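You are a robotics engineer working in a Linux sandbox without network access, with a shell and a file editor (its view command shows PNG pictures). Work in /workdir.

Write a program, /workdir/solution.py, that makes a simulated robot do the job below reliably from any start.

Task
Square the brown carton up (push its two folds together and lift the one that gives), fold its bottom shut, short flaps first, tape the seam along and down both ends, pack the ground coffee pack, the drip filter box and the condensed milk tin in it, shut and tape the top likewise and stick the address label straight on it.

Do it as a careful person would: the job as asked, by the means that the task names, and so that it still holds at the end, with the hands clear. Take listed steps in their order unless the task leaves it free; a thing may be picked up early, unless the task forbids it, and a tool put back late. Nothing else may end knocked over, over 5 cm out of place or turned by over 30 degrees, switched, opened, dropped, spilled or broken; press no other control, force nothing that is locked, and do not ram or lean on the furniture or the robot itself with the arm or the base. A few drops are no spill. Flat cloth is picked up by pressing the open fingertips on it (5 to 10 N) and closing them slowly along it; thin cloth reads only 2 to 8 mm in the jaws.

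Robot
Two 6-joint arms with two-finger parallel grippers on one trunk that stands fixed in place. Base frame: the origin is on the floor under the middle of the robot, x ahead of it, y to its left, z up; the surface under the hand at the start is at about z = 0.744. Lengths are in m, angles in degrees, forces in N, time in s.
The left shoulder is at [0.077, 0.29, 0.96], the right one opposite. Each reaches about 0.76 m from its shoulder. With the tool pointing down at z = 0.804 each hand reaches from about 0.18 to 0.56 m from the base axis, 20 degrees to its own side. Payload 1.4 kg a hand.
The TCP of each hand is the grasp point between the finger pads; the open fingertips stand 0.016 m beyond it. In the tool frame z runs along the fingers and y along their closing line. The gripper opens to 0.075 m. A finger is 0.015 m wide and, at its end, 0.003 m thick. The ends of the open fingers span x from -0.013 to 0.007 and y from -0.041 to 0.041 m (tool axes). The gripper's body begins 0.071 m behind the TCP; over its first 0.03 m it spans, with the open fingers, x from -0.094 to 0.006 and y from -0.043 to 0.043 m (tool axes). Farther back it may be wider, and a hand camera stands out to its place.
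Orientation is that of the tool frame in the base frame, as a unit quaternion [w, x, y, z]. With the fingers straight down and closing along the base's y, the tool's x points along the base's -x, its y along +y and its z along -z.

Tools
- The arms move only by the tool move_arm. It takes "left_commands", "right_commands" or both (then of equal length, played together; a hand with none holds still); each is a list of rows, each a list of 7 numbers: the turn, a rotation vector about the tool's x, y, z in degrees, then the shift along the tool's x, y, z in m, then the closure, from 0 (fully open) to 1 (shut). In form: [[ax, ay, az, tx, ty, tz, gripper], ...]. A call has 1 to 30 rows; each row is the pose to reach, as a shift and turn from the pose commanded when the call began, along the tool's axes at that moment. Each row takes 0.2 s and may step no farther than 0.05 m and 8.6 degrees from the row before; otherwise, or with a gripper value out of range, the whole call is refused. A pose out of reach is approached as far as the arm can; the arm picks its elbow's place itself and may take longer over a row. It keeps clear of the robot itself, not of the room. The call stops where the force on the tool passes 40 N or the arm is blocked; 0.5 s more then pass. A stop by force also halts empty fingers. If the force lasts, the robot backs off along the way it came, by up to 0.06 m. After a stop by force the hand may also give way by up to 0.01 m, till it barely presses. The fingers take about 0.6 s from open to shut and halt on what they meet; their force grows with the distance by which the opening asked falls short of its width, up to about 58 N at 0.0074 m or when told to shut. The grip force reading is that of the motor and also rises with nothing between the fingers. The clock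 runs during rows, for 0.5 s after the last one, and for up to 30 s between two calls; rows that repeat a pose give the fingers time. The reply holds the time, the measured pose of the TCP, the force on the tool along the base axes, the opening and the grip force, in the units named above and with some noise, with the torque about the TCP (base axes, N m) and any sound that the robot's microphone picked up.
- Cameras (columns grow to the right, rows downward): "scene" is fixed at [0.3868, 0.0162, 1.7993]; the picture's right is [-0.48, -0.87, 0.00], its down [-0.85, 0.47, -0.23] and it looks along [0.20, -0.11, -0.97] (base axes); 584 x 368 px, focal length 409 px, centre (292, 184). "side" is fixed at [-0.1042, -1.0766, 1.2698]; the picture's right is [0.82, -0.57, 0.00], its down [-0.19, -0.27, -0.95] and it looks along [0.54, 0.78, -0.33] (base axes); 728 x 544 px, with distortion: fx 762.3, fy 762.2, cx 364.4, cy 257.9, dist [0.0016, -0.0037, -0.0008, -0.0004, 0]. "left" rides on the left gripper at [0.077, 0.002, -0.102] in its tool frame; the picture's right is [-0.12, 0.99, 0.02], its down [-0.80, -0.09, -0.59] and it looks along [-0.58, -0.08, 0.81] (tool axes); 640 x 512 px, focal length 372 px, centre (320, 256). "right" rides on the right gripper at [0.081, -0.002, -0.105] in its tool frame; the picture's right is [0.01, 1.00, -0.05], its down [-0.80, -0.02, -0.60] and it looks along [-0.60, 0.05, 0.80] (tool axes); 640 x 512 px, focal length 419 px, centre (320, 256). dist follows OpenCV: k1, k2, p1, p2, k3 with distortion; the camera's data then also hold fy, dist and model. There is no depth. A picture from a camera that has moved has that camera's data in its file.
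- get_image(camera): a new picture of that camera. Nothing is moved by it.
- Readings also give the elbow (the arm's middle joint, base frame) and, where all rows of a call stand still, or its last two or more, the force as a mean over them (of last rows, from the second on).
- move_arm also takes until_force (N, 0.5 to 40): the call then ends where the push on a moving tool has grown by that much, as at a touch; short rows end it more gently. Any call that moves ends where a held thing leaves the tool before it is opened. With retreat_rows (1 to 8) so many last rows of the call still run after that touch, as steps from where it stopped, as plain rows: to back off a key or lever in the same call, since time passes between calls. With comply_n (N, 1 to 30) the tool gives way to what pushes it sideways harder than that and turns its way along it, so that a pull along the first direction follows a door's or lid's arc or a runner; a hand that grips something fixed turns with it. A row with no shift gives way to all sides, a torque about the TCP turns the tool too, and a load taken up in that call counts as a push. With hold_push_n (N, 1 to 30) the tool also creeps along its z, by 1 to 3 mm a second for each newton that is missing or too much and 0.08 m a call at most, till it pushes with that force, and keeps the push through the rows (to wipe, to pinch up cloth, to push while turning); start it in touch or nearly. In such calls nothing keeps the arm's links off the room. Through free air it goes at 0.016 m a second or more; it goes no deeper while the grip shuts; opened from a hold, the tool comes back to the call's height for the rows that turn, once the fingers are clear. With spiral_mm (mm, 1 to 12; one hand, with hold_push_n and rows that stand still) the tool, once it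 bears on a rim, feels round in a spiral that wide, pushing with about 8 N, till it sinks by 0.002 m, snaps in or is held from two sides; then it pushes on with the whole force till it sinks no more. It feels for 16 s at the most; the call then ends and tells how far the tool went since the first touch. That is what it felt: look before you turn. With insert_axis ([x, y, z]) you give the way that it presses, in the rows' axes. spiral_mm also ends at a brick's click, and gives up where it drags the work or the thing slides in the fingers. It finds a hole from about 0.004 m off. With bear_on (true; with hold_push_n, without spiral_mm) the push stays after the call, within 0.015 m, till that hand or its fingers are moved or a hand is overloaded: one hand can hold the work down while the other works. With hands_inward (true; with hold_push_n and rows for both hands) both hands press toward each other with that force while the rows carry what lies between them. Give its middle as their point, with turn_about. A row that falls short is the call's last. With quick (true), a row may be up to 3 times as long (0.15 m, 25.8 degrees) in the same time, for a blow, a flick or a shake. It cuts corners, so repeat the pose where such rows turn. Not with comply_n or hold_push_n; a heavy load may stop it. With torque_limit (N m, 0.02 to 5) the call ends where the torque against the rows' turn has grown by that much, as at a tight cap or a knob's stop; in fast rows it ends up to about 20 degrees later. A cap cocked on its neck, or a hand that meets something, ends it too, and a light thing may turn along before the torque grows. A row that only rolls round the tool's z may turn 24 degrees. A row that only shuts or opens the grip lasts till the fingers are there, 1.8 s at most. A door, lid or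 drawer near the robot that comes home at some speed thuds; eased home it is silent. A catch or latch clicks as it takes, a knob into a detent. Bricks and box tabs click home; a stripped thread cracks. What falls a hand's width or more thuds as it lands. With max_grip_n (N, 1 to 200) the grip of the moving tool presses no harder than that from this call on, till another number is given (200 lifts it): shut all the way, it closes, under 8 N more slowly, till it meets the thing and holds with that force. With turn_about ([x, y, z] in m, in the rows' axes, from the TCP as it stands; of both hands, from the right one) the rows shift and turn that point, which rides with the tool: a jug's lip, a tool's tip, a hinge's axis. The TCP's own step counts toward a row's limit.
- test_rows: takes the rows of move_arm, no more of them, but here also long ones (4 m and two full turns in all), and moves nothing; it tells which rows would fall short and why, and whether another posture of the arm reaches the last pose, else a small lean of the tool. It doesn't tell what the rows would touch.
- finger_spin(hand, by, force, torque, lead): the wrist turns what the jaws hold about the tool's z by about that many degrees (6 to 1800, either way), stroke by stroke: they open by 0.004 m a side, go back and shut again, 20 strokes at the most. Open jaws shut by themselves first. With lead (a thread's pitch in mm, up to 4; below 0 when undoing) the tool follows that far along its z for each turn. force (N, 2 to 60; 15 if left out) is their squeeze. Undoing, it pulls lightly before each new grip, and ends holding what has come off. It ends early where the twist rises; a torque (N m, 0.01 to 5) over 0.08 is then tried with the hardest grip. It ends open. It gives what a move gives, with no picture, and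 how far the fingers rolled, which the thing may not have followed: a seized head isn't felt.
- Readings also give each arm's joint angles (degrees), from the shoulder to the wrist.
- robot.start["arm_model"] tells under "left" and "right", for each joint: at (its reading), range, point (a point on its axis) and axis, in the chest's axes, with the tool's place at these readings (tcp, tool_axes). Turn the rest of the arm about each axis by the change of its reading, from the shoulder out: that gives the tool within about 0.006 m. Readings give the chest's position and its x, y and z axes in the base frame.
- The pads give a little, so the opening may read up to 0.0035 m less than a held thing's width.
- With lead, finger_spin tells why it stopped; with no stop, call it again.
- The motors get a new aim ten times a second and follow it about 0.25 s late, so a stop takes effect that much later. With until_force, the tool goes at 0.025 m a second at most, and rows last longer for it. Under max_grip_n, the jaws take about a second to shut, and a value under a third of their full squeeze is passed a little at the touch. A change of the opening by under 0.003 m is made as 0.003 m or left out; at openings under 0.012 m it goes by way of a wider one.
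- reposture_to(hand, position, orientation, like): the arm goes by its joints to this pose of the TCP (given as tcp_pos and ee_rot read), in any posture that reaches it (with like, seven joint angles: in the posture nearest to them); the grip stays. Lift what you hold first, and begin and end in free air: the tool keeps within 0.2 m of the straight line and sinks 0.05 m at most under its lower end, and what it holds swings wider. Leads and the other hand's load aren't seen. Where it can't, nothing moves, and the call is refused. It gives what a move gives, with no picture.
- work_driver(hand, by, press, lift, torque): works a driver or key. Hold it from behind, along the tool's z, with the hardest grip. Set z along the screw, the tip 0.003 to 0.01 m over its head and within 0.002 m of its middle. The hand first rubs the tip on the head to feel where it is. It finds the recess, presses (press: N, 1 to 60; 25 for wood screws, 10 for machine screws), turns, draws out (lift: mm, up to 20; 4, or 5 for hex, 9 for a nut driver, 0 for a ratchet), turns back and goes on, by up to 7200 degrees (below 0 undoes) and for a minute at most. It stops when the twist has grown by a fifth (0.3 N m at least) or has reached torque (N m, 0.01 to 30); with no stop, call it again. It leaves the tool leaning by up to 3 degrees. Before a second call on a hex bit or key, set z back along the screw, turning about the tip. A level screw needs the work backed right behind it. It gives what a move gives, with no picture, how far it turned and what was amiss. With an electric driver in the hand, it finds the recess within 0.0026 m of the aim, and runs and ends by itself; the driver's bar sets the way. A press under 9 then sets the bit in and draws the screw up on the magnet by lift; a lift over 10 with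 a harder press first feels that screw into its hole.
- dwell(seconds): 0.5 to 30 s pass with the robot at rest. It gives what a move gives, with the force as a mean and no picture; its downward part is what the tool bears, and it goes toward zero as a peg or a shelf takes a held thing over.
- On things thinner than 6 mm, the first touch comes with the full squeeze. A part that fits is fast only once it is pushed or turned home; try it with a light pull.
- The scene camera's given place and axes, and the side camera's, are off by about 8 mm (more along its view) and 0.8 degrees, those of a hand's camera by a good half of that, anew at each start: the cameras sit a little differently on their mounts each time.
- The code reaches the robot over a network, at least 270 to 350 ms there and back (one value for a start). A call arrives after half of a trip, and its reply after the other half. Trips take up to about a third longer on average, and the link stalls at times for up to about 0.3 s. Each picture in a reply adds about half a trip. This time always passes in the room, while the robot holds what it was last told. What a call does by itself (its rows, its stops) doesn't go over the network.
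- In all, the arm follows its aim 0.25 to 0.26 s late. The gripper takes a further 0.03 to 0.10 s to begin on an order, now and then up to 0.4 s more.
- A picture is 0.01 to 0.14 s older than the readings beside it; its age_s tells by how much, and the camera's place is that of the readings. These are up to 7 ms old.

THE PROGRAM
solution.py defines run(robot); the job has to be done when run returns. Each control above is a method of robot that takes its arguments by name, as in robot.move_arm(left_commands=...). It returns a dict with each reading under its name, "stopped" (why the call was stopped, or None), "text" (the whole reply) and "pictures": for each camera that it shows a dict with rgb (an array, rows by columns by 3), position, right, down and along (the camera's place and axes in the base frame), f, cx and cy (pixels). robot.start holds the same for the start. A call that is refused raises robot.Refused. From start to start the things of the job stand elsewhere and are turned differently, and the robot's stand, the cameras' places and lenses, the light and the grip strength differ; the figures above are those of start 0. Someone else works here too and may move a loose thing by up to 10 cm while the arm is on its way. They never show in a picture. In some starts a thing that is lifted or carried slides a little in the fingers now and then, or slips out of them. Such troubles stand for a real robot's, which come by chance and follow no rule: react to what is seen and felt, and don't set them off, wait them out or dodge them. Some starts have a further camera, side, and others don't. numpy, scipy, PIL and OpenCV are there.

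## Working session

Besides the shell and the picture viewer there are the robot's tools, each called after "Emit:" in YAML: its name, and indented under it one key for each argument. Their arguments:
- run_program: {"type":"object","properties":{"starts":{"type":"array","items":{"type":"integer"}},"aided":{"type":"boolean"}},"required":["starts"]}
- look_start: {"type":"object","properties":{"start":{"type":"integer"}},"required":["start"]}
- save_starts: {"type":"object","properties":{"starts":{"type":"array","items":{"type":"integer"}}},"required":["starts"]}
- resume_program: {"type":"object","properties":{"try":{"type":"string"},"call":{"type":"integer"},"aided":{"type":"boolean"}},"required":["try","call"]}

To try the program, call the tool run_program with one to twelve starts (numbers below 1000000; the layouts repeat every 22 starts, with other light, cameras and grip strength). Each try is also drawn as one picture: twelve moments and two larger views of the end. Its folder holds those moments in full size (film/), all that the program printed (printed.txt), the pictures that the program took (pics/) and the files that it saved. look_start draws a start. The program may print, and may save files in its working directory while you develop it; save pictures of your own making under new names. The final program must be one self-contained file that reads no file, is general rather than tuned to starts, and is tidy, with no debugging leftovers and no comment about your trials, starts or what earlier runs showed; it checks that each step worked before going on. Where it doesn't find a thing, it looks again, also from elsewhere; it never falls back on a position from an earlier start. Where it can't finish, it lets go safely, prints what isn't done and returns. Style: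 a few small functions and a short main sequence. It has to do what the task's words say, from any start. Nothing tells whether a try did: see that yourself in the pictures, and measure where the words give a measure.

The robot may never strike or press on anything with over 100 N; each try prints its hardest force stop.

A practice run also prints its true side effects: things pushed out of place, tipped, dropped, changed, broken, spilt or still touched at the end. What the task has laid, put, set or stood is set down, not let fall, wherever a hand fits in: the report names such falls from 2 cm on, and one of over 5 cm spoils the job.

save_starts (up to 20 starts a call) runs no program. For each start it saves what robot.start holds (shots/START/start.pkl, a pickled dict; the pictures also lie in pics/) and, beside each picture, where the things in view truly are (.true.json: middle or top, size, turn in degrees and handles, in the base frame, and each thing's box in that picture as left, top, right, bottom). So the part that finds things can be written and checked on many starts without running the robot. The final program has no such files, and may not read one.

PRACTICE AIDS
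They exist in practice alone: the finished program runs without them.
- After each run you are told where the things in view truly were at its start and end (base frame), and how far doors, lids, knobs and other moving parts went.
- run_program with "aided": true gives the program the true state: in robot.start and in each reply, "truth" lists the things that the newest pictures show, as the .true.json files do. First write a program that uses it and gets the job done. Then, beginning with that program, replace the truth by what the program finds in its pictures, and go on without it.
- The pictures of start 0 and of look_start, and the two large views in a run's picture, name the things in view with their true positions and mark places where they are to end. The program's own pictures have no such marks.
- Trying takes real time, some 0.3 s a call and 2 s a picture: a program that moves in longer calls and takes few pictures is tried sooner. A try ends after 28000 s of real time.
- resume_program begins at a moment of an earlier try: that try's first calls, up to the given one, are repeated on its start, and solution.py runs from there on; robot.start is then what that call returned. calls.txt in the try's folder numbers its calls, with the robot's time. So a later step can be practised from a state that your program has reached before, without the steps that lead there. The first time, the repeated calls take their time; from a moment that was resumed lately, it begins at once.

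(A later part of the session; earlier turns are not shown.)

```bash
cd /workdir && ls && ls dev src && wc -l src/*.py && grep -E "STOPPED|FAILED" runs/089*/log.txt | head -30
```

```text
dev
pics
runs
shots
solution.py
src
start0
dev:
__pycache__
b.sh
b1.py
b2.py
b3.py
b4.py
b5.py
b6.py
cal.pkl
cal1.py
cal1b.py
cal2.pkl
cal2.py
cal2_a.pkl
cal2b.py
cal3.py
cal4.py
cal5.py
cal6.py
cal7.py
cal_a.pkl
dry.py
dry2.py
e1.py
ed.py
exp.py
final.py
final_084.py
g1.py
g13.py
g2.py
harness.py
k1.py
k2.py
k3.py
k4.py
k5.py
k6.py
k7.py
k8.py
lay.pkl
lb.py
lc.py
ld.py
lg.sh
lib.py
lk.py
m13.py
m14.py
mont.py
ov.py
p1.py
p2.py
p3.py
p4.py
p5.py
r1.py
r2.py
reg.py
reg2.py
reg3.py
ro.py
s1.py
s13.py
s2.py
s20.py
s21.py
s22.py
s23.py
s24.py
s25.py
s26.py
s27.py
s3.py
s4.py
s5.py
s6.py
s7.py
s8.py
s9.py
show.sh
sol.py
sq.py
sq2.py
src_082
src_086
st1.py
stub.py
sum.sh
t1.py
t2.py
t3.py
t4.py
t5.py
t6.py
t7.py
tips.py
tk.py
top.py
tr.py
util.py
wall.py

src:
a_geometry.py
b_arm.py
c_pictures.py
d_calibrate.py
e_things.py
f_cell.py
g_seeing.py
h_handling.py
i_erect.py
j_fold.py
k_tape.py
l_pack.py
m_label.py
n_main.py
z_dev.py
  114 src/a_geometry.py
  242 src/b_arm.py
  107 src/c_pictures.py
  143 src/d_calibrate.py
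   48 src/e_things.py
  148 src/f_cell.py
  248 src/g_seeing.py
  219 src/h_handling.py
  263 src/i_erect.py
  150 src/j_fold.py
  146 src/k_tape.py
   59 src/l_pack.py
   69 src/m_label.py
   81 src/n_main.py
    5 src/z_dev.py
 2042 total
runs/089_start145/log.txt:  NOTE STOPPED shut_and_tape stopped in row 8 (left hand): the held thing left the tool; the commanded pose is now the measured one
runs/089_start169/log.txt:  NOTE STOPPED bring_gun the gun has been moved
runs/089_start173/log.txt:  NOTE STOPPED bring_gun the gun has been moved
runs/089_start173/log.txt:  NOTE STOPPED bring_gun stopped in row 2 (right hand): the held thing left the tool; the commanded pose is now the measured one
runs/089_start175/log.txt:  NOTE STOPPED bring_gun the gun has been moved
runs/089_start175/log.txt:  NOTE STOPPED bring_gun the gun has been moved
runs/089_start35/log.txt:FAILED the condensed milk tin cannot be brought within reach
runs/089_start57/log.txt:  NOTE STOPPED shut_and_tape stopped in row 9 (left hand): the held thing left the tool; the commanded pose is now the measured one
runs/089_start57/log.txt:  NOTE STOPPED shut_and_tape the gun's roller is caught
```

```bash
cd /workdir && cat src/l_pack.py
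```

```text
# ---------------------------------------------------------------- packing

FLOOR = 0.0075


def stow(cell, name, grip):
    """Takes one of the goods with the right hand and sets it down in the carton."""
    arm, goods, thing = cell.right, GOODS[name], cell.things[name]
    tilt = turn(goods.lean) @ DOWN
    foot = thing.at(Pose(R=tilt) @ (thing.pose @ grip).inverse()).corners()[:, 2].min()

    def over(share, height):
        """Tool pose this high over the thing's place, and that share of the way to its wall."""
        place = (goods.place * (0.5 + share / 2), share * y, max(FLOOR - foot, goods.lowest) + height - SHORT)
        return arm.eased(cell.carton @ Pose(place, tilt))

    pick_goods(cell, arm, name, grip)
    y = np.sign(goods.lean[0]) * (0.058 - arm.gap / 2)
    lift(arm, 0.21)
    arm.fly(over(0.3, 0.2), speed=0.12)
    expect_unmoved(cell, carton_shape(SHORT))
    arm.go(over(0.3, 0.14), over(0.5, 0.09), over(1, 0.05), speed=0.08)
    arm.go(over(1, 0), speed=0.04)
    SNAP('s')
    expect(arm.gap > 0.03 and arm.pose.p[2] < arm.aim.p[2] + 0.018, f"the {name} did not reach the carton's floor")
    arm.origin = None
    del cell.things[name]
    arm.jaws(max(1 - (arm.gap + 0.012) / OPENING, OPEN))
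    arm.go(over(0.8, 0.045), speed=0.06)
    arm.go(over(0.3, 0.11), over(0.3, 0.18))


def pack(cell, name):
    """Brings one of the goods into the carton or within the right hand's reach, or frees it; tells whether it is in."""
    if name not in cell.things:
        return True
    locate_carton(cell, carton_shape(SHORT))
    others = [other for other in GOODS if other != name and other in cell.things]
    for other in others:
        with suppress(Failed):
            find_goods(cell, other)
    thing = find_goods(cell, name)
    obstacles, grips = cell.obstacles(name), top_grips(thing, [(0, 0)])

    def best_grip(place):
        return best_of(grips, lambda grip: grip_merit(cell, cell.right, place @ grip, obstacles))

    shifts = [(name, lambda place: best_grip(place)[1]),
              *[(other, lambda place: clearance(place.p, [thing, cell.things["carton"]]) / 0.2)
                for other in others if clearance(thing.foot(), [cell.things[other]]) < 0.08],
              (name, lambda place: 1 - place.distance(thing.pose - 0.1 * X)[0] / 0.08)]
    grip, merit = best_grip(thing.pose)
    if merit > 0:
        stow(cell, name, grip)
    elif not any(shift_goods(cell, *shift) for shift in shifts):
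        raise Failed(f"the {name} cannot be brought within reach")
    return name not in cell.things
```

```bash
cd /workdir && cat src/h_handling.py src/n_main.py; grep -E "shift|MARK" runs/089_start35/log.txt | tail -20
```

```text
# ---------------------------------------------------------------- picking and placing

HOVER = Pose(-0.045 * Z)


def best_of(candidates, *merits):
    """The candidate whose lowest merit is highest, and that merit; cheap merits come first."""
    best, highest = None, -np.inf
    for lowest, candidate in sorted(((merits[0](entry), entry) for entry in candidates), key=lambda pair: -pair[0]):
        for merit in merits[1:]:
            if lowest > highest:
                lowest = min(lowest, merit(candidate))
        if lowest > highest:
            best, highest = candidate, lowest
    return best, highest


def places(xs, ys, z, yaws):
    return [level(x, y, z, yaw) for x in np.arange(*xs) for y in np.arange(*ys) for yaw in range(*yaws)]


def reach_merit(cell, arm, *poses):
    """Above 0 where the arm can take these poses, clear of the trunk and the leaflet; 1 with room to spare."""
    reach = arm.margin(*poses) / 12 - 0.2
    if reach < 0:
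        return reach
    return min(reach, clearance(np.concatenate([arm_beads(arm, pose) for pose in poses]), cell.fixtures) / 0.02 - 1.6, 1)


def trunk_room(arm, pose):
    """How far the arm, as its motors read it, stays from the trunk."""
    return clearance(arm_beads(arm, arm.chain(arm.solve(pose))[0]), [TRUNK])


def grip_merit(cell, arm, pose, obstacles):
    """Above 0 where the open hand can come down to this pose; 1 where it has room and reach to spare."""
    reach = reach_merit(cell, arm, pose, pose @ HOVER)
    return reach if reach < 0 else min(reach, clearance(pose(HAND_POINTS), obstacles) / 0.015 - 0.2,
                                       clearance(arm_beads(arm, pose)[:7], obstacles) / 0.015 - 2.7)


def pick(cell, arm, name, shape, pose, grip, force):
    """Takes hold of a thing after a last look from close by; returns the thing's pose."""
    arm.fly(arm.eased(pose @ grip + 0.2 * Z), OPEN, arm.eased(pose @ grip @ HOVER + 0.06 * Z))
    shift = arm.settle(pose @ grip @ HOVER)
    picture = cell.look(arm)
    depth = picture.pose.inverse()(pose.p)[2]
    nearer = [thing.corners() for thing in cell.obstacles(name) if picture.pose.inverse()(thing.pose.p)[2] < depth]
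    seen, _, quality = match(without([picture], *nearer), shape, [[pose]])
    CLOSE(pose, seen, quality)
    if quality < 0.16 or (seen @ grip).distance(pose @ grip)[0] > 0.02:
        cell.doubt(name, pose)
        seen = pose
    elif seen.distance(pose)[1] > 10:
        seen = pose + ((seen @ grip).p - (pose @ grip).p)

    def comes_down(goal):
        arm.go(goal @ Pose(-0.04 * Z) + shift, goal + shift, speed=0.05)
        return arm.pose.p[2] < goal.p[2] + 0.008

    expect(any(comes_down(seen @ grip @ Pose(aside * Y)) for aside in (0, 0.009, -0.009)), f"a finger lands on the {name}")
    arm.jaws(SHUT, max_grip_n=force)
    expect(0.012 < arm.gap < 0.07, "the grip missed")
    arm.origin = arm.aim
    return seen


def let_go(arm):
    arm.origin, arm.load = None, Arm.load
    if arm.gap > EMPTY:
        arm.jaws(OPEN)
    arm.go(arm.eased(arm.aim @ HOVER), arm.eased(arm.aim @ HOVER + 0.12 * Z))


def lift(arm, rise):
    arm.go(*[arm.eased(arm.aim + share * rise * Z) for share in (0.2, 0.6, 1)], speed=0.1)


def set_down(arm, pose, over):
    """Carries what the arm holds to a tool pose, passing that high over it."""
    lift(arm, max(pose.p[2] + over - arm.aim.p[2], 0))
    arm.fly(arm.eased(pose + over * Z), speed=0.13)
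    arm.go(arm.eased(pose + 0.025 * Z), speed=0.1)
    arm.go(pose, speed=0.04)
    let_go(arm)


def retreat(cell):
    """Has the idle hands put back what they hold and rise clear."""
    for arm in cell.idle[::-1] * 2:
        with suppress(Stopped):
            if arm.origin:
                set_down(arm, arm.origin, 0.21)
            elif arm.aim.p[2] < cell.table + 0.26:
                if arm is cell.left and cell.slant["front"] > 50:
                    lift(arm, 0.07)  # straight up, or the rising flaps would take the carton along
                let_go(arm)


def insist(step, cell, *args, tries=7):
    """Repeats a step till it tells that it is done, drawing back whenever it is stopped."""
    reason = "it did not work"
    for _ in range(tries):
        try:
            if done := step(cell, *args):
                return done
        except Stopped as stop:
            reason = stop
            NOTE("STOPPED", step.__name__, stop)
            retreat(cell)
            if any(arm.origin for arm in cell.idle):
                break
    raise Failed(reason)


def top_grips(thing, leans, offsets=(0,)):
    """Ways to hold a thing by its top, in its own frame, for each lean along and across the jaws."""
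    spins = [spin for spin in range(0, 360, 30 if thing.is_round else 90)
             if thing.is_round or thing.half[1 - spin % 180 // 90] < max(0.033, thing.half[:2].min() + 0.002)]
    return [Pose(turn(spin * Z) @ [off, 0, thing.half[2] - 0.007], turn(spin * Z) @ turn(across * X) @ turn(along * Y) @ DOWN)
            for off in offsets for along, across in leans for spin in spins]


def pick_goods(cell, arm, name, grip):
    thing = cell.things[name]
    parts = [(colour, corners - thing.half * Z, weight)
             for colour, corners, weight in goods_shape(GOODS[name].colour)(*2 * thing.half)]
    cell.park(cell.left if arm is cell.right else cell.right)
    pick(cell, arm, name, lambda: parts, thing.pose, grip, GOODS[name].grip)


def plan_shift(cell, name, wish):
    """An arm, its grip and a free place of high `wish` to which it can bring one of the goods."""
    thing, obstacles = cell.things[name], cell.obstacles(name)
    foot, later = thing.pose.inverse()(thing.foot()), [*obstacles, FOOTPRINT.at(cell.stations["pack"])]

    def merit(place):
        points = place(foot)
        room = min(cell.inboard(points).min() / 0.035 - 0.2, cell.room(points).min() / 0.03 - 1,
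                   clearance(points, obstacles) / 0.02 - 0.5)
        return min(room, wish(place)) if room > 0 else room

    free = places((0.26, 0.7, 0.025), (-0.2, 0.3, 0.025), thing.pose.p[2], (0, 180, 20))
    free = sorted(((merit(place), place) for place in free), key=lambda pair: -pair[0])[:180]
    free += [(merit, place @ level(0, 0, 0, 180)) for merit, place in free]
    leans = [(along, across) for across in (0, 8, -8, 16, -16) for along in (0, 12, -12, 24, -24, 36, -36, 46, -46)
             if abs(along) < 40 or thing.half[2] > 0.025]
    best = (0, None, None, None)
    for arm in cell.arms:
        for grip in top_grips(thing, leans, (0, 0.025, -0.025) if thing.half.max() > 0.045 else (0,)):
            upright = grip.R[2, 2] ** 2 * (1 - 2 * abs(grip.R[2, 1])) * (1 - 15 * np.hypot(*grip.p[:2]))
            first = grip_merit(cell, arm, thing.pose @ grip, obstacles) + 0.15
            for merit, place in free:
                if min(first, merit) * upright > best[0]:
                    merit = min(first, merit, grip_merit(cell, arm, place @ grip, later)) * upright
                    best = max(best, (merit, arm, grip, place), key=lambda entry: entry[0])
    NOTE("shift", name[:4], best[1] and best[1].side, best[1] and (1000 * best[3].p[:2]).round(), float(best[0]))
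    return best[1:]


def shift_goods(cell, name, wish):
    """Tries to move one of the goods to a place of high `wish`; tells whether there was a way to."""
    arm, grip, place = plan_shift(cell, name, wish)
    if arm:
        pick_goods(cell, arm, name, grip)
        set_down(arm, place @ grip, 0.1)
        cell.things[name].pose = place
    return bool(arm)


def gun_grip(way, lean=22):
    """The hand on the gun's handle, its camera toward the nose (1) or away from it (-1)."""
    return Pose((-0.2 if lean > 15 else -0.208, 0.032, -0.004), axes(turn(-lean * Y) @ -Z, way * X))


GUN_GRIPS = [gun_grip(way, lean) for lean in (22, 10, 34, 0) for way in (1, -1)]


def carrying_grip(cell, gun, goal):
    """The grip that serves best at two poses of the gun, and its merit."""
    return best_of(GUN_GRIPS, lambda grip: min(grip_merit(cell, cell.right, pose @ grip, cell.obstacles("gun")) for pose in (gun, goal)))


def take_gun(cell, gun, grip):
    """Grips the gun with the right hand; returns the hand's pose in the gun's frame."""
    arm = cell.right
    held = pick(cell, arm, "gun", gun_shape, gun, grip, 200).inverse() @ arm.pose
    held.p[1] = grip.p[1]
    arm.load = (5.6, held.inverse()([-0.1, 0.05, 0]))
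    return held


def bring_gun(cell, station):
    """Lays the gun at one of its stations; returns its pose once it is seen to lie there."""
    gun, goal = find_gun(cell), cell.stations[station]
    if GUN.at(gun).pose.is_near(GUN.at(goal).pose, 0.022, 10):
        return gun
    set_down(cell.right, goal @ take_gun(cell, gun, carrying_grip(cell, gun, goal)[0]), 0.06)
    return None


def plan_gun_rest(cell, gun, zones):
    """A place out of the zones, if possible its own, at which the gun can be taken for taping."""
    foot, middle = GUN.foot(), GUN.at(gun).pose
    foot = foot[(foot[:, 0] > -0.17) | (np.abs(foot[:, 1] - 0.032) < 0.02)]

    def room(place):
        points = place(foot)
        metres, degrees = middle.distance(GUN.at(place).pose)
        return min(cell.inboard(points).min() / 0.03, cell.room(points).min() / 0.03 - 0.3,
                   clearance(points, zones + cell.fixtures) / 0.04, 1 if place is gun else 0.8 - metres - degrees / 900)

    rests = places((0, 0.62, 0.025), (-0.8, -0.38, 0.025), gun.p[2], (-180, 180, 10))
    slack = max(0.7 - carrying_grip(cell, gun, gun)[1], 0)
    return best_of([gun] + [place @ GUN.pose.inverse() for place in rests], room,
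                   lambda place: grip_merit(cell, cell.right, place @ GUN_GRIPS[0], cell.fixtures + zones),
                   lambda place: carrying_grip(cell, gun, place)[1] + slack)


# ---------------------------------------------------------------- the job

def clear_away(cell, name, zones):
    """Moves one of the goods out of the zones; tells whether it needs no moving, or cannot be moved."""
    thing = find_goods(cell, name)
    foot = thing.pose.inverse()(thing.foot())
    return clearance(thing.foot(), zones) > 0.008 or not shift_goods(cell, name, lambda place: min(
        clearance(place(foot), zones) / 0.03 - 0.3, 1.3 - 2 * np.linalg.norm(place.p[:2] - [0.4, 0.1])))


def look_around(cell):
    calibrate(cell)
    MARK('cal')
    map_table(cell)
    find_label(cell)
    for name in GOODS:
        find_goods(cell, name)
    find_gun(cell)
    cell.stations["gun home"] = find_gun(cell)  # now with the cameras turned to it
    return True


def make_room(cell):
    """Clears the middle of the table and slides the flat carton there."""
    zones = plan_stations(cell)
    squaring = [zone.at(level(0.43, -0.13, cell.table, -95)) for zone in (FLAT, SQUARING_HANDS)]
    cell.stations["gun rest"], _ = plan_gun_rest(cell, cell.stations["gun home"], [*zones, *squaring, cell.things["carton"]])
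    insist(bring_gun, cell, "gun rest")
    flat, _ = plan_squaring(cell)
    zones += squaring_zones(cell, flat)
    for name in GOODS:
        if clearance(cell.things[name].foot(), zones) < 0.008:
            insist(clear_away, cell, name, zones)
    MARK('cleared')
    return insist(drag_flat, cell, flat)


def make_way(cell):
    """Slides the parcel off the gun's own place; tells whether that is free."""
    shape, home = carton_shape(SHORT, 90, 90), GUN.at(cell.stations["gun home"])
    locate_carton(cell, shape)
    if clearance(cell.things["carton"].foot(), [home]) > 0.03:
        return True
    goal, _ = best_of(places((0.34, 0.48, 0.02), (-0.22, 0, 0.02), cell.table, (-100, -60, 10)),
                      lambda foot: min(clearance(FOOTPRINT.at(foot).foot(), [home, *cell.obstacles("carton")]) / 0.07,
                                       cell.inboard(foot.p) / 0.09, 1.2 - np.linalg.norm((foot.p - cell.carton.p)[:2])),
                      lambda foot: clasp_merit(cell, foot, (0, 0.08, 0.03, 0)))
    shove(cell, goal, 0, 0.075, shape)
    return False


def job():
    """The steps in their order: what each does, its function and its arguments."""
    return [("finding the things", look_around),
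            ("making room", make_room),
            ("squaring the carton up", square_up, cycle((0.0105, 0.009, 0.0115))),
            ("standing it on its top", stand_up, "fold bottom", LONG),
            ("shutting and taping its bottom", shut_and_tape, "bottom", LONG),
            ("laying it down", tip_over),
            ("standing it on its bottom", stand_up, "pack", SHORT),
            *[(f"packing the {name}", pack, name) for name in GOODS],
            ("shutting and taping its top", shut_and_tape, "top", SHORT),
            ("sticking the label on", stick_label),
            ("freeing the tape gun's place", make_way),
            ("putting the tape gun back", bring_gun, "gun home")]


def run(robot):
    cell, steps = Cell(robot), job()
    try:
        while steps:
            _, step, *args = steps[0]
            insist(step, cell, *args)
            del steps[0]
    except (Failed, robot.Refused) as trouble:
        print(f"Not done: {', '.join(step[0] for step in steps)} ({trouble}).")
        retreat(cell)
    with suppress(Stopped):
        cell.park()


MARK cal 51
MARK seen 83
  NOTE shift grou left [535. 150.] 0.957
  NOTE shift cond right [685. -50.] 0.206
MARK cleared 152
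MARK room 176
MARK tube 203
MARK inverted 221
MARK shut_bottom 275
MARK bottom 327
MARK lying 342
MARK upright 370
  NOTE shift grou left [385.  -0.] 0.957
MARK coffee 431
  NOTE shift drip left [385. -25.] 0.483
MARK drip 486
  NOTE shift cond None None 0.0
  NOTE shift cond None None 0.0
MARK end 494
```

```bash
cd /workdir && cat dev/k1.py dev/k3.py dev/final.py; ls runs/089_start35/st | tail -5; cat src/f_cell.py src/e_things.py
```

```text
from p2 import *
import sol
for r,n,name in (('088_start57','end','drip filter box'),):
    c=pickle.loads(pickle.load(open(f'/workdir/runs/{r}/st/state_{n}.pkl','rb'))['cell'])
    th=c.things[name]; obs=c.obstacles(name); print(r,I(th.pose.p*1000),'feeder',I(c.things['feeder'].pose.p*1000),I(c.left.error[8:11]))
    for arm in c.arms:
        L=[]
        for ln in [(a,b) for a in (0,12,-12,24,-24,36,-36,46,-46) for b in (0,8,-8,16,-16)]:
          for k,g in enumerate(top_grips(th,[ln])):
            P=th.pose@g
            L.append((round(float(grip_merit(c,arm,P,obs)),2),round(arm.margin(P,P@HOVER)),round(clearance(P(HAND_POINTS),obs)*1000),k,ln))
        print(arm.side,sorted(L)[::-1][:9])
"""dry run from the real 'seen' states of runs"""
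import dry2,sys,glob,pickle
from dry2 import *
sol.Arm.pressing=lambda s,p,*a:p
def go2(r):
    c=pickle.loads(pickle.load(open(f'/workdir/runs/{r}/st/state_seen.pkl','rb'))['cell']); OUT.clear(); t=time.time()
    for a in c.arms: a.pair=c.arms; a.resync=lambda:None
    for n,(_,step,*args) in list(zip(NAMES,sol.job()))[1:int(__import__("os").environ.get("N",10))]:
      try:
        if n=='tube': W['no']=1; step(c,*args); c.carton=c.carton@Pose(-.04*X)@LYING
        elif n in('inverted','upright'): step(c,*args); OUT[-1].startswith('slide') and step(c,*args); c.carton=c.stations[args[0]]+args[1]*Z
        elif n=='lying': c.carton=c.stations['tape bottom']+LONG*Z; step(c); c.carton=c.stations['tip']@Pose(.024*Y)@LYING
        elif n=='bottom': pass
        else: insist(step,c,*args)
      except Failed as e: OUT.append(f'FAILED {e}')
      w=worst(c)
      if w: OUT.append(f'[{n}: {w}]')
    return f'{r} L{int(r.split("start")[1])%22} ({time.time()-t:.0f}s) '+'; '.join(OUT)
if __name__=='__main__':
    from multiprocessing import Pool
    for r in Pool(2).map(go2,sys.argv[1:]): print(r)
import glob,re
s=''.join(open(f).read() for f in sorted(glob.glob('/workdir/src/*.py')) if 'z_dev' not in f)
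s=re.sub(r'^ *(SNAP|MARK|SEEN|CLOSE|NOTE)\(.*\n','',s,flags=re.M).replace('cell.held = ','')
s=re.sub(r'\b(quality|merit)_\b','_',s)
open('/workdir/solution.py','w').write(s.rstrip()+'\n'); compile(s,'s','exec'); print(s.count('\n'),'lines')
state_room.pkl
state_seen.pkl
state_shut_bottom.pkl
state_tube.pkl
state_upright.pkl
# ---------------------------------------------------------------- the workplace

MAP_STEP = 0.006
PARK = {"left": np.array([2, -35, 100, 80, 90, 0.0]), "right": np.array([-20, -35, 100, 80, 90, 0.0])}


class Cell:
    """The robot and what it knows of its workplace."""

    def __init__(self, robot):
        self.robot = robot
        self.arms = self.left, self.right = Arm(robot, "left"), Arm(robot, "right")
        self.left.pair = self.right.pair = self.arms
        self.scene_error = np.zeros(6)
        self.random = np.random.default_rng(0)  # for places to look from
        self.table = 0.74
        self.carton = None
        self.tones = {}  # by camera
        self.pictures = []  # of the last survey
        self.things = {}  # what stands on the table, by name
        self.fixtures = [TRUNK]  # what the arms themselves have to keep clear of
        self.edge = self.free = None  # the table's front edge, and the distance to what else lies on it
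        self.missed = Pose()  # where a close look last failed to show a thing
        self.stations = {}  # where the carton and the gun are to be, by step
        self.slant = {"front": 0, "back": 0}  # how far the long flaps lean in when let go

    @property
    def idle(self):
        return [arm for arm in self.arms if not arm.busy]

    def park(self, *arms):
        move({arm: arm.swing(PARK[arm.side]) for arm in arms or self.arms})
        for arm in arms or self.arms:
            arm.resync()

    def look(self, arm=None):
        """A picture from an arm's camera, or else from the scene camera, with the arms masked."""
        if arm:
            picture = arm.look()
            solids = arm_solids(arm)[:3] + arm_solids(self.left if arm is self.right else self.right)
        else:
            picture = Picture(self.robot.get_image(camera="scene")["pictures"]["scene"])
            picture.pose = picture.told.nudged(self.scene_error)
            solids = arm_solids(self.left) + arm_solids(self.right)
        picture.hidden = picture.cover([*solids, TRUNK.corners()], 3)
        picture.shades -= self.tones.get(arm, 0)
        return picture

    def survey(self, point):
        """Pictures of a place from the scene camera and from the idle hands, drawn back."""
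        move({arm: [*arm.swing(arm.facing(point)), OPEN] for arm in self.idle})
        self.pictures = [self.look(arm) for arm in (None, *self.idle)]
        return self.pictures

    def doubt(self, name, pose):
        """A last look has not shown a thing at its pose: stops, unless it was found there anew after such a look."""
        missed, self.missed = self.missed, pose
        expect(missed.distance(pose)[0] < 0.01, f"the {name} has been moved")

    def room(self, points):
        """How far points are from the loose things that are no part of the job."""
        cells = np.moveaxis((points - ground_grid(0, 1)[0, 0])[..., :2] / MAP_STEP, -1, 0)
        return ndimage.map_coordinates(self.free, cells, order=1)

    def inboard(self, points):
        """How far points are inside the table's front edge."""
        return self.edge.inverse()(points)[..., 0]

    def obstacles(self, *but):
        return self.fixtures + [thing for name, thing in self.things.items() if name not in but]


@contextmanager
def holding(arm):
    """Meanwhile the arm is left where it is, on the carton."""
    arm.busy = True
    try:
        yield
    finally:
        arm.busy = False


def calibrate(cell):
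    """Finds the flat carton and, with it as a target, the errors of the arms and cameras."""
    cell.left.error, cell.right.error = np.zeros((2, 17))
    cell.tones = {}
    cell.park()
    scene = cell.look()
    carton = find_flat(scene, cell.table)
    scene_matches = match_flat(scene, carton, (6, 4, 3), (15, 1))
    views, tips = {}, {}
    for arm in cell.arms:
        pictures = []
        for q in [arm.facing(carton.p), *viewpoints(arm, carton, 9, cell.random), arm.facing(carton.p + 0.2 * arm.sign * -Y)]:
            with suppress(Stopped):
                arm.go(*arm.swing(q), OPEN, OPEN)
            pictures.append(cell.look(arm))
        cell.park(arm)
        tips[arm] = find_fingertips(arm, pictures)
        for picture in pictures:
            picture.hidden = cv2.dilate(picture.hidden, np.ones((31, 31)))
        matched = [(picture, match_flat(picture, carton, (70, 45, 25, 12, 6, 4, 3), (20, 4))) for picture in pictures]
        views[arm] = [view for view in matched if len(view[1][0]) > 45]
        expect(len(views[arm]) > 3, "the hand cameras did not make out the carton")
    cell.carton, cell.scene_error = fit_errors(cell.arms, views, tips, (scene, scene_matches), carton)
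    cell.table = cell.carton.p[2]
    cell.tones = {arm: tone_of([picture for picture, _ in views[arm]], cell.carton) for arm in cell.arms}
    cell.tones[None] = tone_of([scene], cell.carton)
    cell.things["carton"] = FLAT.at(cell.carton)


def front_edge(pictures, middle):
    """The line, as a pose with x inward, along which the dark floor gives way to the lighter, bluer table."""
    tabletops = [np.where((np.abs(picture.shades[..., 0]) > 0.25) | (picture.hidden > 0), np.nan,
                          picture.shades[..., 2].clip(-0.6, 0.2) - 2 * picture.shades[..., 0]) for picture in pictures]
    grid, best = np.mgrid[-0.36:-0.05:0.005, -0.6:0.6:0.01, 0:1].T[0], (-np.inf,)
    for yaw in range(-60, 61):
        frame = level(*middle, yaw)
        views = np.concatenate([picture.sample(top, frame(grid)) for picture, top in zip(pictures, tabletops)])
        steps = np.nansum((views[:, 4:] - views[:, :-4]).clip(-0.3, 0.3), 0)
        best = max(best, (steps.max(), yaw, grid[0, steps.argmax() + 3, 0]))
    return level(*middle, best[1]) @ Pose(best[2] * X)


def side_wall(pictures, edge):
    """The wall at the table's left end, where the table gives way to a warmer grey."""
    grid = np.mgrid[0.02:0.5:0.01, 0.46:0.86:0.01, 0:1].T[0]
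    warmth = np.nanmedian(np.hstack([picture.sample(np.where(picture.hidden, np.nan, picture.shades[..., 0]), edge(grid))
                                     for picture in pictures]), 1)
    return WALL.at(edge @ Pose(grid[np.nan_to_num(warmth[4:] - warmth[:-4]).argmax() + 1, 0, 1] * Y))


def map_table(cell):
    """Finds the table's front edge, the wall, the leaflet and the loose things that have to be kept clear of."""
    grid = ground_grid(cell.table, MAP_STEP)
    pictures = cell.survey(np.array([0.35, -0.6, cell.table])) + cell.survey(np.array([0.45, 0.13, cell.table]))[1:]
    views = [picture.sample(np.where(picture.hidden[..., None], np.nan, picture.shades), grid) for picture in pictures]
    warm, lime, _ = np.where(np.isnan(views[0]), views[2], views[0]).transpose(2, 0, 1)
    coloured = (grid[..., 1] < -0.4) & ((warm > 0.6) & (lime > 0.12) | (warm < -0.22))
    cell.free = ndimage.distance_transform_edt(~ndimage.binary_opening(coloured, np.ones((4, 4)))) * MAP_STEP
    cell.edge = front_edge(pictures, cell.carton(FLAT_MIDDLE * X))
    cell.fixtures = [TRUNK, side_wall(pictures, cell.edge)]
    leaflet, _, quality = match(pictures, leaflet_shape, [[cell.edge @ place for place in places((0.3, 0.55, 0.05), (-0.4, 0.4, 0.05), 0, (0, 1))]])
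    SEEN("leaflet", leaflet @ Pose(0.0965 * X), (), quality)
    if quality > 0.2:
        cell.fixtures.append(LEAFLET.at(leaflet))


# ---------------------------------------------------------------- things and the room between them

class Thing:
    """A box, or an upright cylinder, about the origin of its pose."""

    def __init__(self, pose, size, is_round=False):
        self.pose, self.half, self.is_round = pose, np.array(size) / 2, is_round

    def at(self, frame):
        return Thing(frame @ self.pose, 2 * self.half, self.is_round)

    def corners(self):
        return self.pose(box_corners(*np.outer(self.half, (-1, 1))))

    def foot(self):
        """Points all over its underside."""
        x, y = (np.linspace(-half, half, int(half / 0.016) + 2) for half in self.half[:2])
        return self.pose(np.stack(np.meshgrid(x, y, -self.half[2]), -1).reshape(-1, 3))

    def distances(self, points):
        off = np.abs(self.pose.inverse()(points))
        if self.is_round:
            off = np.linalg.norm(off[..., :2], axis=-1, keepdims=True) * X + off * Z
        return np.linalg.norm(np.maximum(off - self.half, 0), axis=-1)


def clearance(points, things, each=False):
    distances = np.min([thing.distances(points) for thing in things], 0)
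    return distances if each else distances.min()


FLAP, LONG, SHORT = 0.076, 0.179, 0.105  # a flap; the height of the carton's opening with its other end open, and shut
# Besides looks: the grip in N, the hand's place along the carton, its lean (about the carton's x and y),
# and the height over the table below which its wrist or camera would meet the flaps.
Goods = namedtuple("Goods", "colour size grip place lean lowest")
GOODS = {"ground coffee pack": Goods("brown", (0.115, 0.054, 0.046), 15, 0.005, (18, 0, 0), 0.04),
         "drip filter box": Goods("yellow", (0.059, 0.059, 0.066), 10, -0.062, (-13, 2, 0), 0.076),
         "condensed milk tin": Goods("blue", (0.057, 0.057, 0.06), 25, 0.012, (-13, -4, 0), 0.066)}
TRUNK = Thing(Pose((0, 0, 0.88)), (0.3, 0.84, 0.06))
WALL = Thing(Pose((0.2, 0.25, 0.5)), (2, 0.5, 2))
GUN = Thing(Pose((-0.141, 0.05, 0)), (0.307, 0.125, 0.058))
FEEDER = Thing(Pose((0, 0.014, -0.0375)), (0.12, 0.142, 0.075))
LEAFLET = Thing(Pose((0.067, 0, 0.132), turn(27 * Y)), (0.03, 0.45, 0.33))
FLAT = Thing(Pose((0.0755, 0, 0.0065)), (0.373, 0.254, 0.013))
HAND_POINTS = np.concatenate([filled(part, 7) for part in hand_solids(Pose(), OPENING)])
HAND_POINTS = HAND_POINTS[np.unique(HAND_POINTS // 0.012, axis=0, return_index=True)[1]]
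```

```bash
cd /workdir/dev && sed -i "s/for r,n,name in .*/for r,n,name in (('089_start35','end','condensed milk tin'),('089_start35','room','condensed milk tin')):/" k1.py && OMP_NUM_THREADS=1 python3 k1.py; grep -n "cond" ../runs/089_start35/log.txt | head -20; ls ../runs/089_start35 | head -20
```

```text
089_start35 691,-50,765 feeder 639,-167,776 12,-4,2
left [(-2.04, -22, 1, 10, (-46, 16)), (-2.05, -22, 0, 6, (36, 16)), (-2.12, -23, 0, 6, (46, 16)), (-2.16, -23, 12, 0, (-46, -16)), (-2.28, -25, 0, 6, (36, 8)), (-2.32, -25, 11, 11, (-46, -16)), (-2.36, -26, 0, 6, (24, 16)), (-2.38, -26, 7, 11, (-46, -8)), (-2.43, -27, 0, 6, (46, 8))]
right [(-0.2, 21, 0, 0, (-46, 16)), (-0.2, 20, 0, 1, (-46, -16)), (-0.2, 15, 0, 1, (-46, -8)), (-0.2, 14, 0, 0, (-46, 8)), (-0.2, 13, 0, 2, (-46, -16)), (-0.2, 8, 0, 11, (-46, 16)), (-0.2, 8, 0, 1, (-46, 0)), (-0.2, 5, 0, 0, (-46, 0)), (-0.37, -2, 0, 1, (-46, 8))]
089_start35 691,-51,765 feeder 639,-167,776 12,-4,2
left [(-1.57, -16, 0, 6, (46, 16)), (-1.78, -19, 0, 6, (36, 16)), (-1.84, -20, 0, 6, (46, 8)), (-1.97, -21, 0, 3, (46, -16)), (-2.05, -22, 0, 10, (-46, 16)), (-2.14, -23, 2, 11, (-46, -16)), (-2.29, -25, 0, 3, (36, -16)), (-2.34, -26, 6, 11, (-46, -8)), (-2.36, -26, 7, 0, (-46, -16))]
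right [(0.14, 4, 10, 0, (-46, -8)), (-0.08, 11, 2, 0, (-46, 0)), (-0.2, 22, 0, 1, (-46, -16)), (-0.2, 19, 0, 0, (-46, 16)), (-0.2, 16, 0, 11, (-46, 16)), (-0.2, 15, 0, 0, (-46, 8)), (-0.2, 14, 0, 1, (-46, -8)), (-0.2, 4, 0, 2, (-46, -16)), (-0.2, 2, 0, 1, (-46, 0))]
41:  SEEN conden 464,58 -5 54,57,57 q=0.49 err -2,-1/24 true 57,57,58
86:  SEEN conden 466,59 -12 54,57,57 q=0.49 err -1,0/17 true 57,57,58
87:  NOTE shift cond right [685. -50.] 0.206
106:  SEEN conden 691,-51 12 56,57,54 q=0.65 err -3,-1/9 true 57,57,58
309:  SEEN conden 692,-53 5 56,57,53 q=0.65 err -1,-3/2 true 57,57,58
332:  SEEN conden 692,-52 5 56,57,53 q=0.64 err -2,-2/2 true 57,57,58
354:  SEEN conden 690,-49 -8 56,56,55 q=0.66 err -4,1/-11 true 57,57,58
375:  SEEN conden 693,-49 5 56,57,53 q=0.65 err -1,1/2 true 57,57,58
399:  SEEN conden 691,-50 5 56,57,53 q=0.64 err -2,0/2 true 57,57,58
400:  NOTE shift cond None None 0.0
401:  NOTE shift cond None None 0.0
402:FAILED the condensed milk tin cannot be brought within reach
003_p_scene.pkl
003_p_scene.png
005_p_left.pkl
005_p_left.png
007_p_left.pkl
007_p_left.png
009_p_left.pkl
009_p_left.png
011_p_left.pkl
011_p_left.png
013_p_left.pkl
013_p_left.png
015_p_left.pkl
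015_p_left.png
017_p_left.pkl
017_p_left.png
019_p_left.pkl
019_p_left.png
021_p_left.pkl
021_p_left.png
```

```bash
cd /workdir && ls runs/089_start35 | grep -v "_p_" ; ls runs/089_start35/film | head -20; ls runs/089_start35/*scene.png | head -40 | xargs -n1 basename | tr '\n' ' '; sed -n 30,110p runs/089_start35/log.txt | cut -c1-150
```

```text
calls.txt
film
film.png
log.txt
pics
printed.txt
solution.py
st
stiff.txt
00_0s.png
01_101s.png
02_217s.png
03_370s.png
04_462s.png
05_606s.png
06_713s.png
07_751s.png
08_802s.png
09_848s.png
10_900s.png
11_945s.png
003_p_scene.png 053_p_scene.png 057_p_scene.png 061_p_scene.png 065_p_scene.png 069_p_scene.png 073_p_scene.png 077_p_scene.png 081_p_scene.png 085_p_scene.png 102_p_scene.png 106_p_scene.png 125_p_scene.png 129_p_scene.png 150_p_scene.png 154_p_scene.png 159_p_scene.png 164_p_scene.png 169_p_scene.png 174_p_scene.png 178_p_scene.png 182_p_scene.png 186_p_scene.png 201_p_scene.png 205_p_scene.png 211_p_scene.png 219_p_scene.png 223_p_scene.png 256_p_scene.png 265_p_scene.png 277_p_scene.png 281_p_scene.png 321_p_scene.png 329_p_scene.png 334_p_scene.png 340_p_scene.png 344_p_scene.png 349_p_scene.png 354_p_scene.png 360_p_scene.png MARK cal 51
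#52 l 238,126,1109 d=-1,-1,-1/0 F=0,1,1 g=75 | r 174,-405,1069 d=-2,0,-1/1 F=-1,0,0 g=75
#56 l 211,235,1074 d=0,2,1/0 F=0,-1,1 g=75 | r 203,-175,1079 d=1,1,0/1 F=-1,0,-2 g=75
  SEEN leafle 532,-545 -40  q=0.65 err 3,-1/0 old
#60 l 246,230,1083 d=-1,1,0/0 F=-1,0,0 g=75 | r 233,-186,1087 d=0,-1,0/1 F=0,1,2 g=75
  SEEN addres 628,-158 -129  q=0.77 err -2,1/0
#64 l 210,233,1073 d=0,0,0/1 F=0,0,0 g=75 | r 203,-177,1079 d=0,-1,-1/1 F=-1,-1,-3 g=75
  SEEN ground 371,-38 114 106,49,39 q=0.81 err -1,-2/-1 true 108,52,39
#68 l 210,235,1073 d=-1,1,0/0 F=-1,-1,1 g=75 | r 202,-177,1079 d=-1,-1,-1/0 F=0,0,-1 g=75
  SEEN drip f 643,53 21 57,55,65 q=0.88 err -3,1/1 true 57,57,66
#72 l 211,233,1073 d=0,0,0/0 F=1,1,0 g=75 | r 203,-175,1079 d=0,0,0/0 F=1,2,0 g=75
  SEEN conden 464,58 -5 54,57,57 q=0.49 err -2,-1/24 true 57,57,58
#76 l 231,132,1103 d=-2,0,-1/1 F=0,2,-3 g=75 | r 204,-365,1069 d=0,1,-1/1 F=0,0,-2 g=75
  SEEN red ta 152,-580 -57  q=0.83 err 3,-2/1
#80 l 238,127,1110 d=-1,0,0/0 F=0,0,0 g=75 | r 127,-436,1070 d=2,1,-1/1 F=0,1,-2 g=75
  SEEN red ta 150,-578 -58  q=0.88 err 1,0/0
MARK seen 83
  NOTE tip [ 380. -110.] -104 0.384
#84 l 239,127,1110 d=0,0,1/0 F=2,0,2 g=75 | r 126,-438,1070 d=1,-1,0/0 F=-1,1,-2 g=75
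  SEEN red ta 150,-578 -58  q=0.88 err 2,0/0
#88 r 99,-523,869 d=0,8,0/1 F=2,1,1 g=75
#89 r 99,-527,806 d=0,4,-2/0 F=1,1,1 g=75
#90 r 99,-532,809 d=0,2,-1/0 F=0,2,0 g=75
  CLOSE -5,3 0 q=0.86
#92 r 96,-529,764 d=0,1,-1/0 F=0,1,2 g=75
#93 r 96,-530,763 d=0,0,-2/1 F=2,-1,3 g=22
#94 r 96,-530,763 d=0,0,-2/1 F=1,-2,4 g=22
#95 r 98,-535,823 d=2,-5,1/1 F=0,1,-6 g=22
#96 r 177,-567,825 d=0,-3,2/1 F=-2,4,-4 g=22
#97 r 177,-566,790 d=-1,-2,2/1 F=-1,0,-2 g=22
#98 r 177,-567,764 d=0,-3,1/1 F=-1,0,-2 g=22
#99 r 178,-565,762 d=0,-1,-1/1 F=-2,4,2 g=75
#100 r 179,-570,926 d=2,-6,-1/1 F=0,-1,-1 g=75
#101 l 239,127,1109 d=0,0,-1/0 F=0,2,-1 g=75 | r 126,-437,1071 d=1,0,1/0 F=0,1,-2 g=75
  SEEN red ta 149,-633 -129  q=0.86 err 1,-2/1
#105 l 187,181,1076 d=1,2,1/0 F=0,0,-1 g=75 | r 187,-210,1071 d=2,0,1/1 F=1,-1,0 g=75
  SEEN ground 371,-36 115 105,48,41 q=0.83 err -1,0/0 true 108,52,39
  NOTE shift grou left [535. 150.] 0.957
#109 r 226,-360,1110 d=-2,-3,-1/1 F=0,1,-2 g=75
#110 repos r 227,-359,1112  F=-1,0,-3 g=75
#111 l 361,-23,873 d=-5,4,-3/2 F=1,-1,2 g=75
#112 l 366,-29,814 d=-1,-1,-2/1 F=-1,0,2 g=75
#113 l 367,-29,814 d=0,-2,-3/1 F=0,-2,-1 g=75
  CLOSE 4,2 0 q=0.82
#115 l 373,-35,773 d=-2,-2,0/1 F=-2,2,1 g=75
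#116 l 375,-37,772 d=-1,-4,-1/1 F=0,0,4 g=44
#117 l 375,-37,772 d=-1,-4,-1/1 F=0,0,2 g=44
#118 l 376,-37,869 d=1,-4,-3/1 F=0,-1,-3 g=44
#119 l 535,152,871 d=0,2,-1/0 F=-7,2,-1 g=44
#120 l 531,153,796 d=-4,3,-1/1 F=0,0,1 g=44
#121 l 534,152,772 d=-1,2,0/1 F=-5,2,0 g=44
#122 l 534,152,772 d=-1,2,0/1 F=-1,0,0 g=75
#123 l 531,154,937 d=6,1,1/2 F=-7,2,-1 g=75
#124 l 237,243,1077 d=-1,2,-2/0 F=1,0,2 g=75 | r 217,-166,1087 d=-2,0,-1/0 F=1,-1,1 g=75
  SEEN ground 533,153 162 105,51,36 q=0.83 err -2,-2/1 true 108,52,39
#128 l 216,207,1077 d=0,0,0/0 F=0,1,-4 g=75 | r 209,-185,1080 d=0,-1,0/1 F=-2,0,-3 g=75
  SEEN conden 466,59 -12 54,57,57 q=0.49 err -1,0/17 true 57,57,58
  NOTE shift cond right [685. -50.] 0.206
#132 l 241,290,1117 d=-1,2,2/1 F=1,0,-3 g=75
#133 r 435,66,881 d=0,-4,1/0 F=0,0,2 g=75
#134 repos r 436,71,880  F=-3,-6,0 g=75
#135 r 434,69,822 d=-1,-1,2/0 F=0,0,1 g=75
#136 r 438,74,821 d=2,4,3/1 F=-3,-6,0 g=75
#137 r 434,67,817 d=0,-1,0/0 F=4,6,-1 g=75
  CLOSE -1,0 0 q=0.71
#139 r 465,58,789 d=0,-1,1/0 F=-3,-5,2 g=75
#140 r 467,60,790 d=3,2,2/1 F=-4,-6,2 g=58
#141 r 467,60,790 d=2,2,2/1 F=-2,-3,3 g=58
#142 r 463,60,884 d=-1,2,-5/1 F=1,0,-4 g=57
#143 r 680,-53,884 d=-5,-3,-5/2 F=-7,-4,-2 g=57
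#144 repos r 681,-51,884  F=-8,-4,-2 g=57
#145 r 682,-51,811 d=-4,-1,-3/1 F=-8,-4,-1 g=57
#146 r 686,-49,790 d=0,2,2/1 F=6,2,3 g=57
#147 r 686,-49,788 d=0,1,-1/1 F=-2,-1,0 g=75
#148 r 658,-57,939 d=4,0,0/2 F=-2,-2,-1 g=75
#149 l 261,187,1096 d=-1,0,-1/1 F=0,2,0 g=75 | r 265,-226,1090 d=0,1,0/0 F=1,0,3 g=75
  SEEN conden 691,-51 12 56,57,54 q=0.65 err -3,-1/9 true 57,57,58
MARK cleared 152
#153 l 201,166,1081 d=1,1,-1/0 F=1,0,-2 g=75 | r 208,-246,1071 d=1,0,0/0 F=1,0,0 g=75
  SEEN carton 302,-197 -116 0 q=0.87 err 1,0,-56/0 [291,-195,737 yaw -116 tilt 0] lw=2
#157 l 352,-125,793 d=-6,1,1/1 F=-1,0,2 g=0 | r 244,-354,798 d=-5,3,2/1 F=0,0,1 g=0
```

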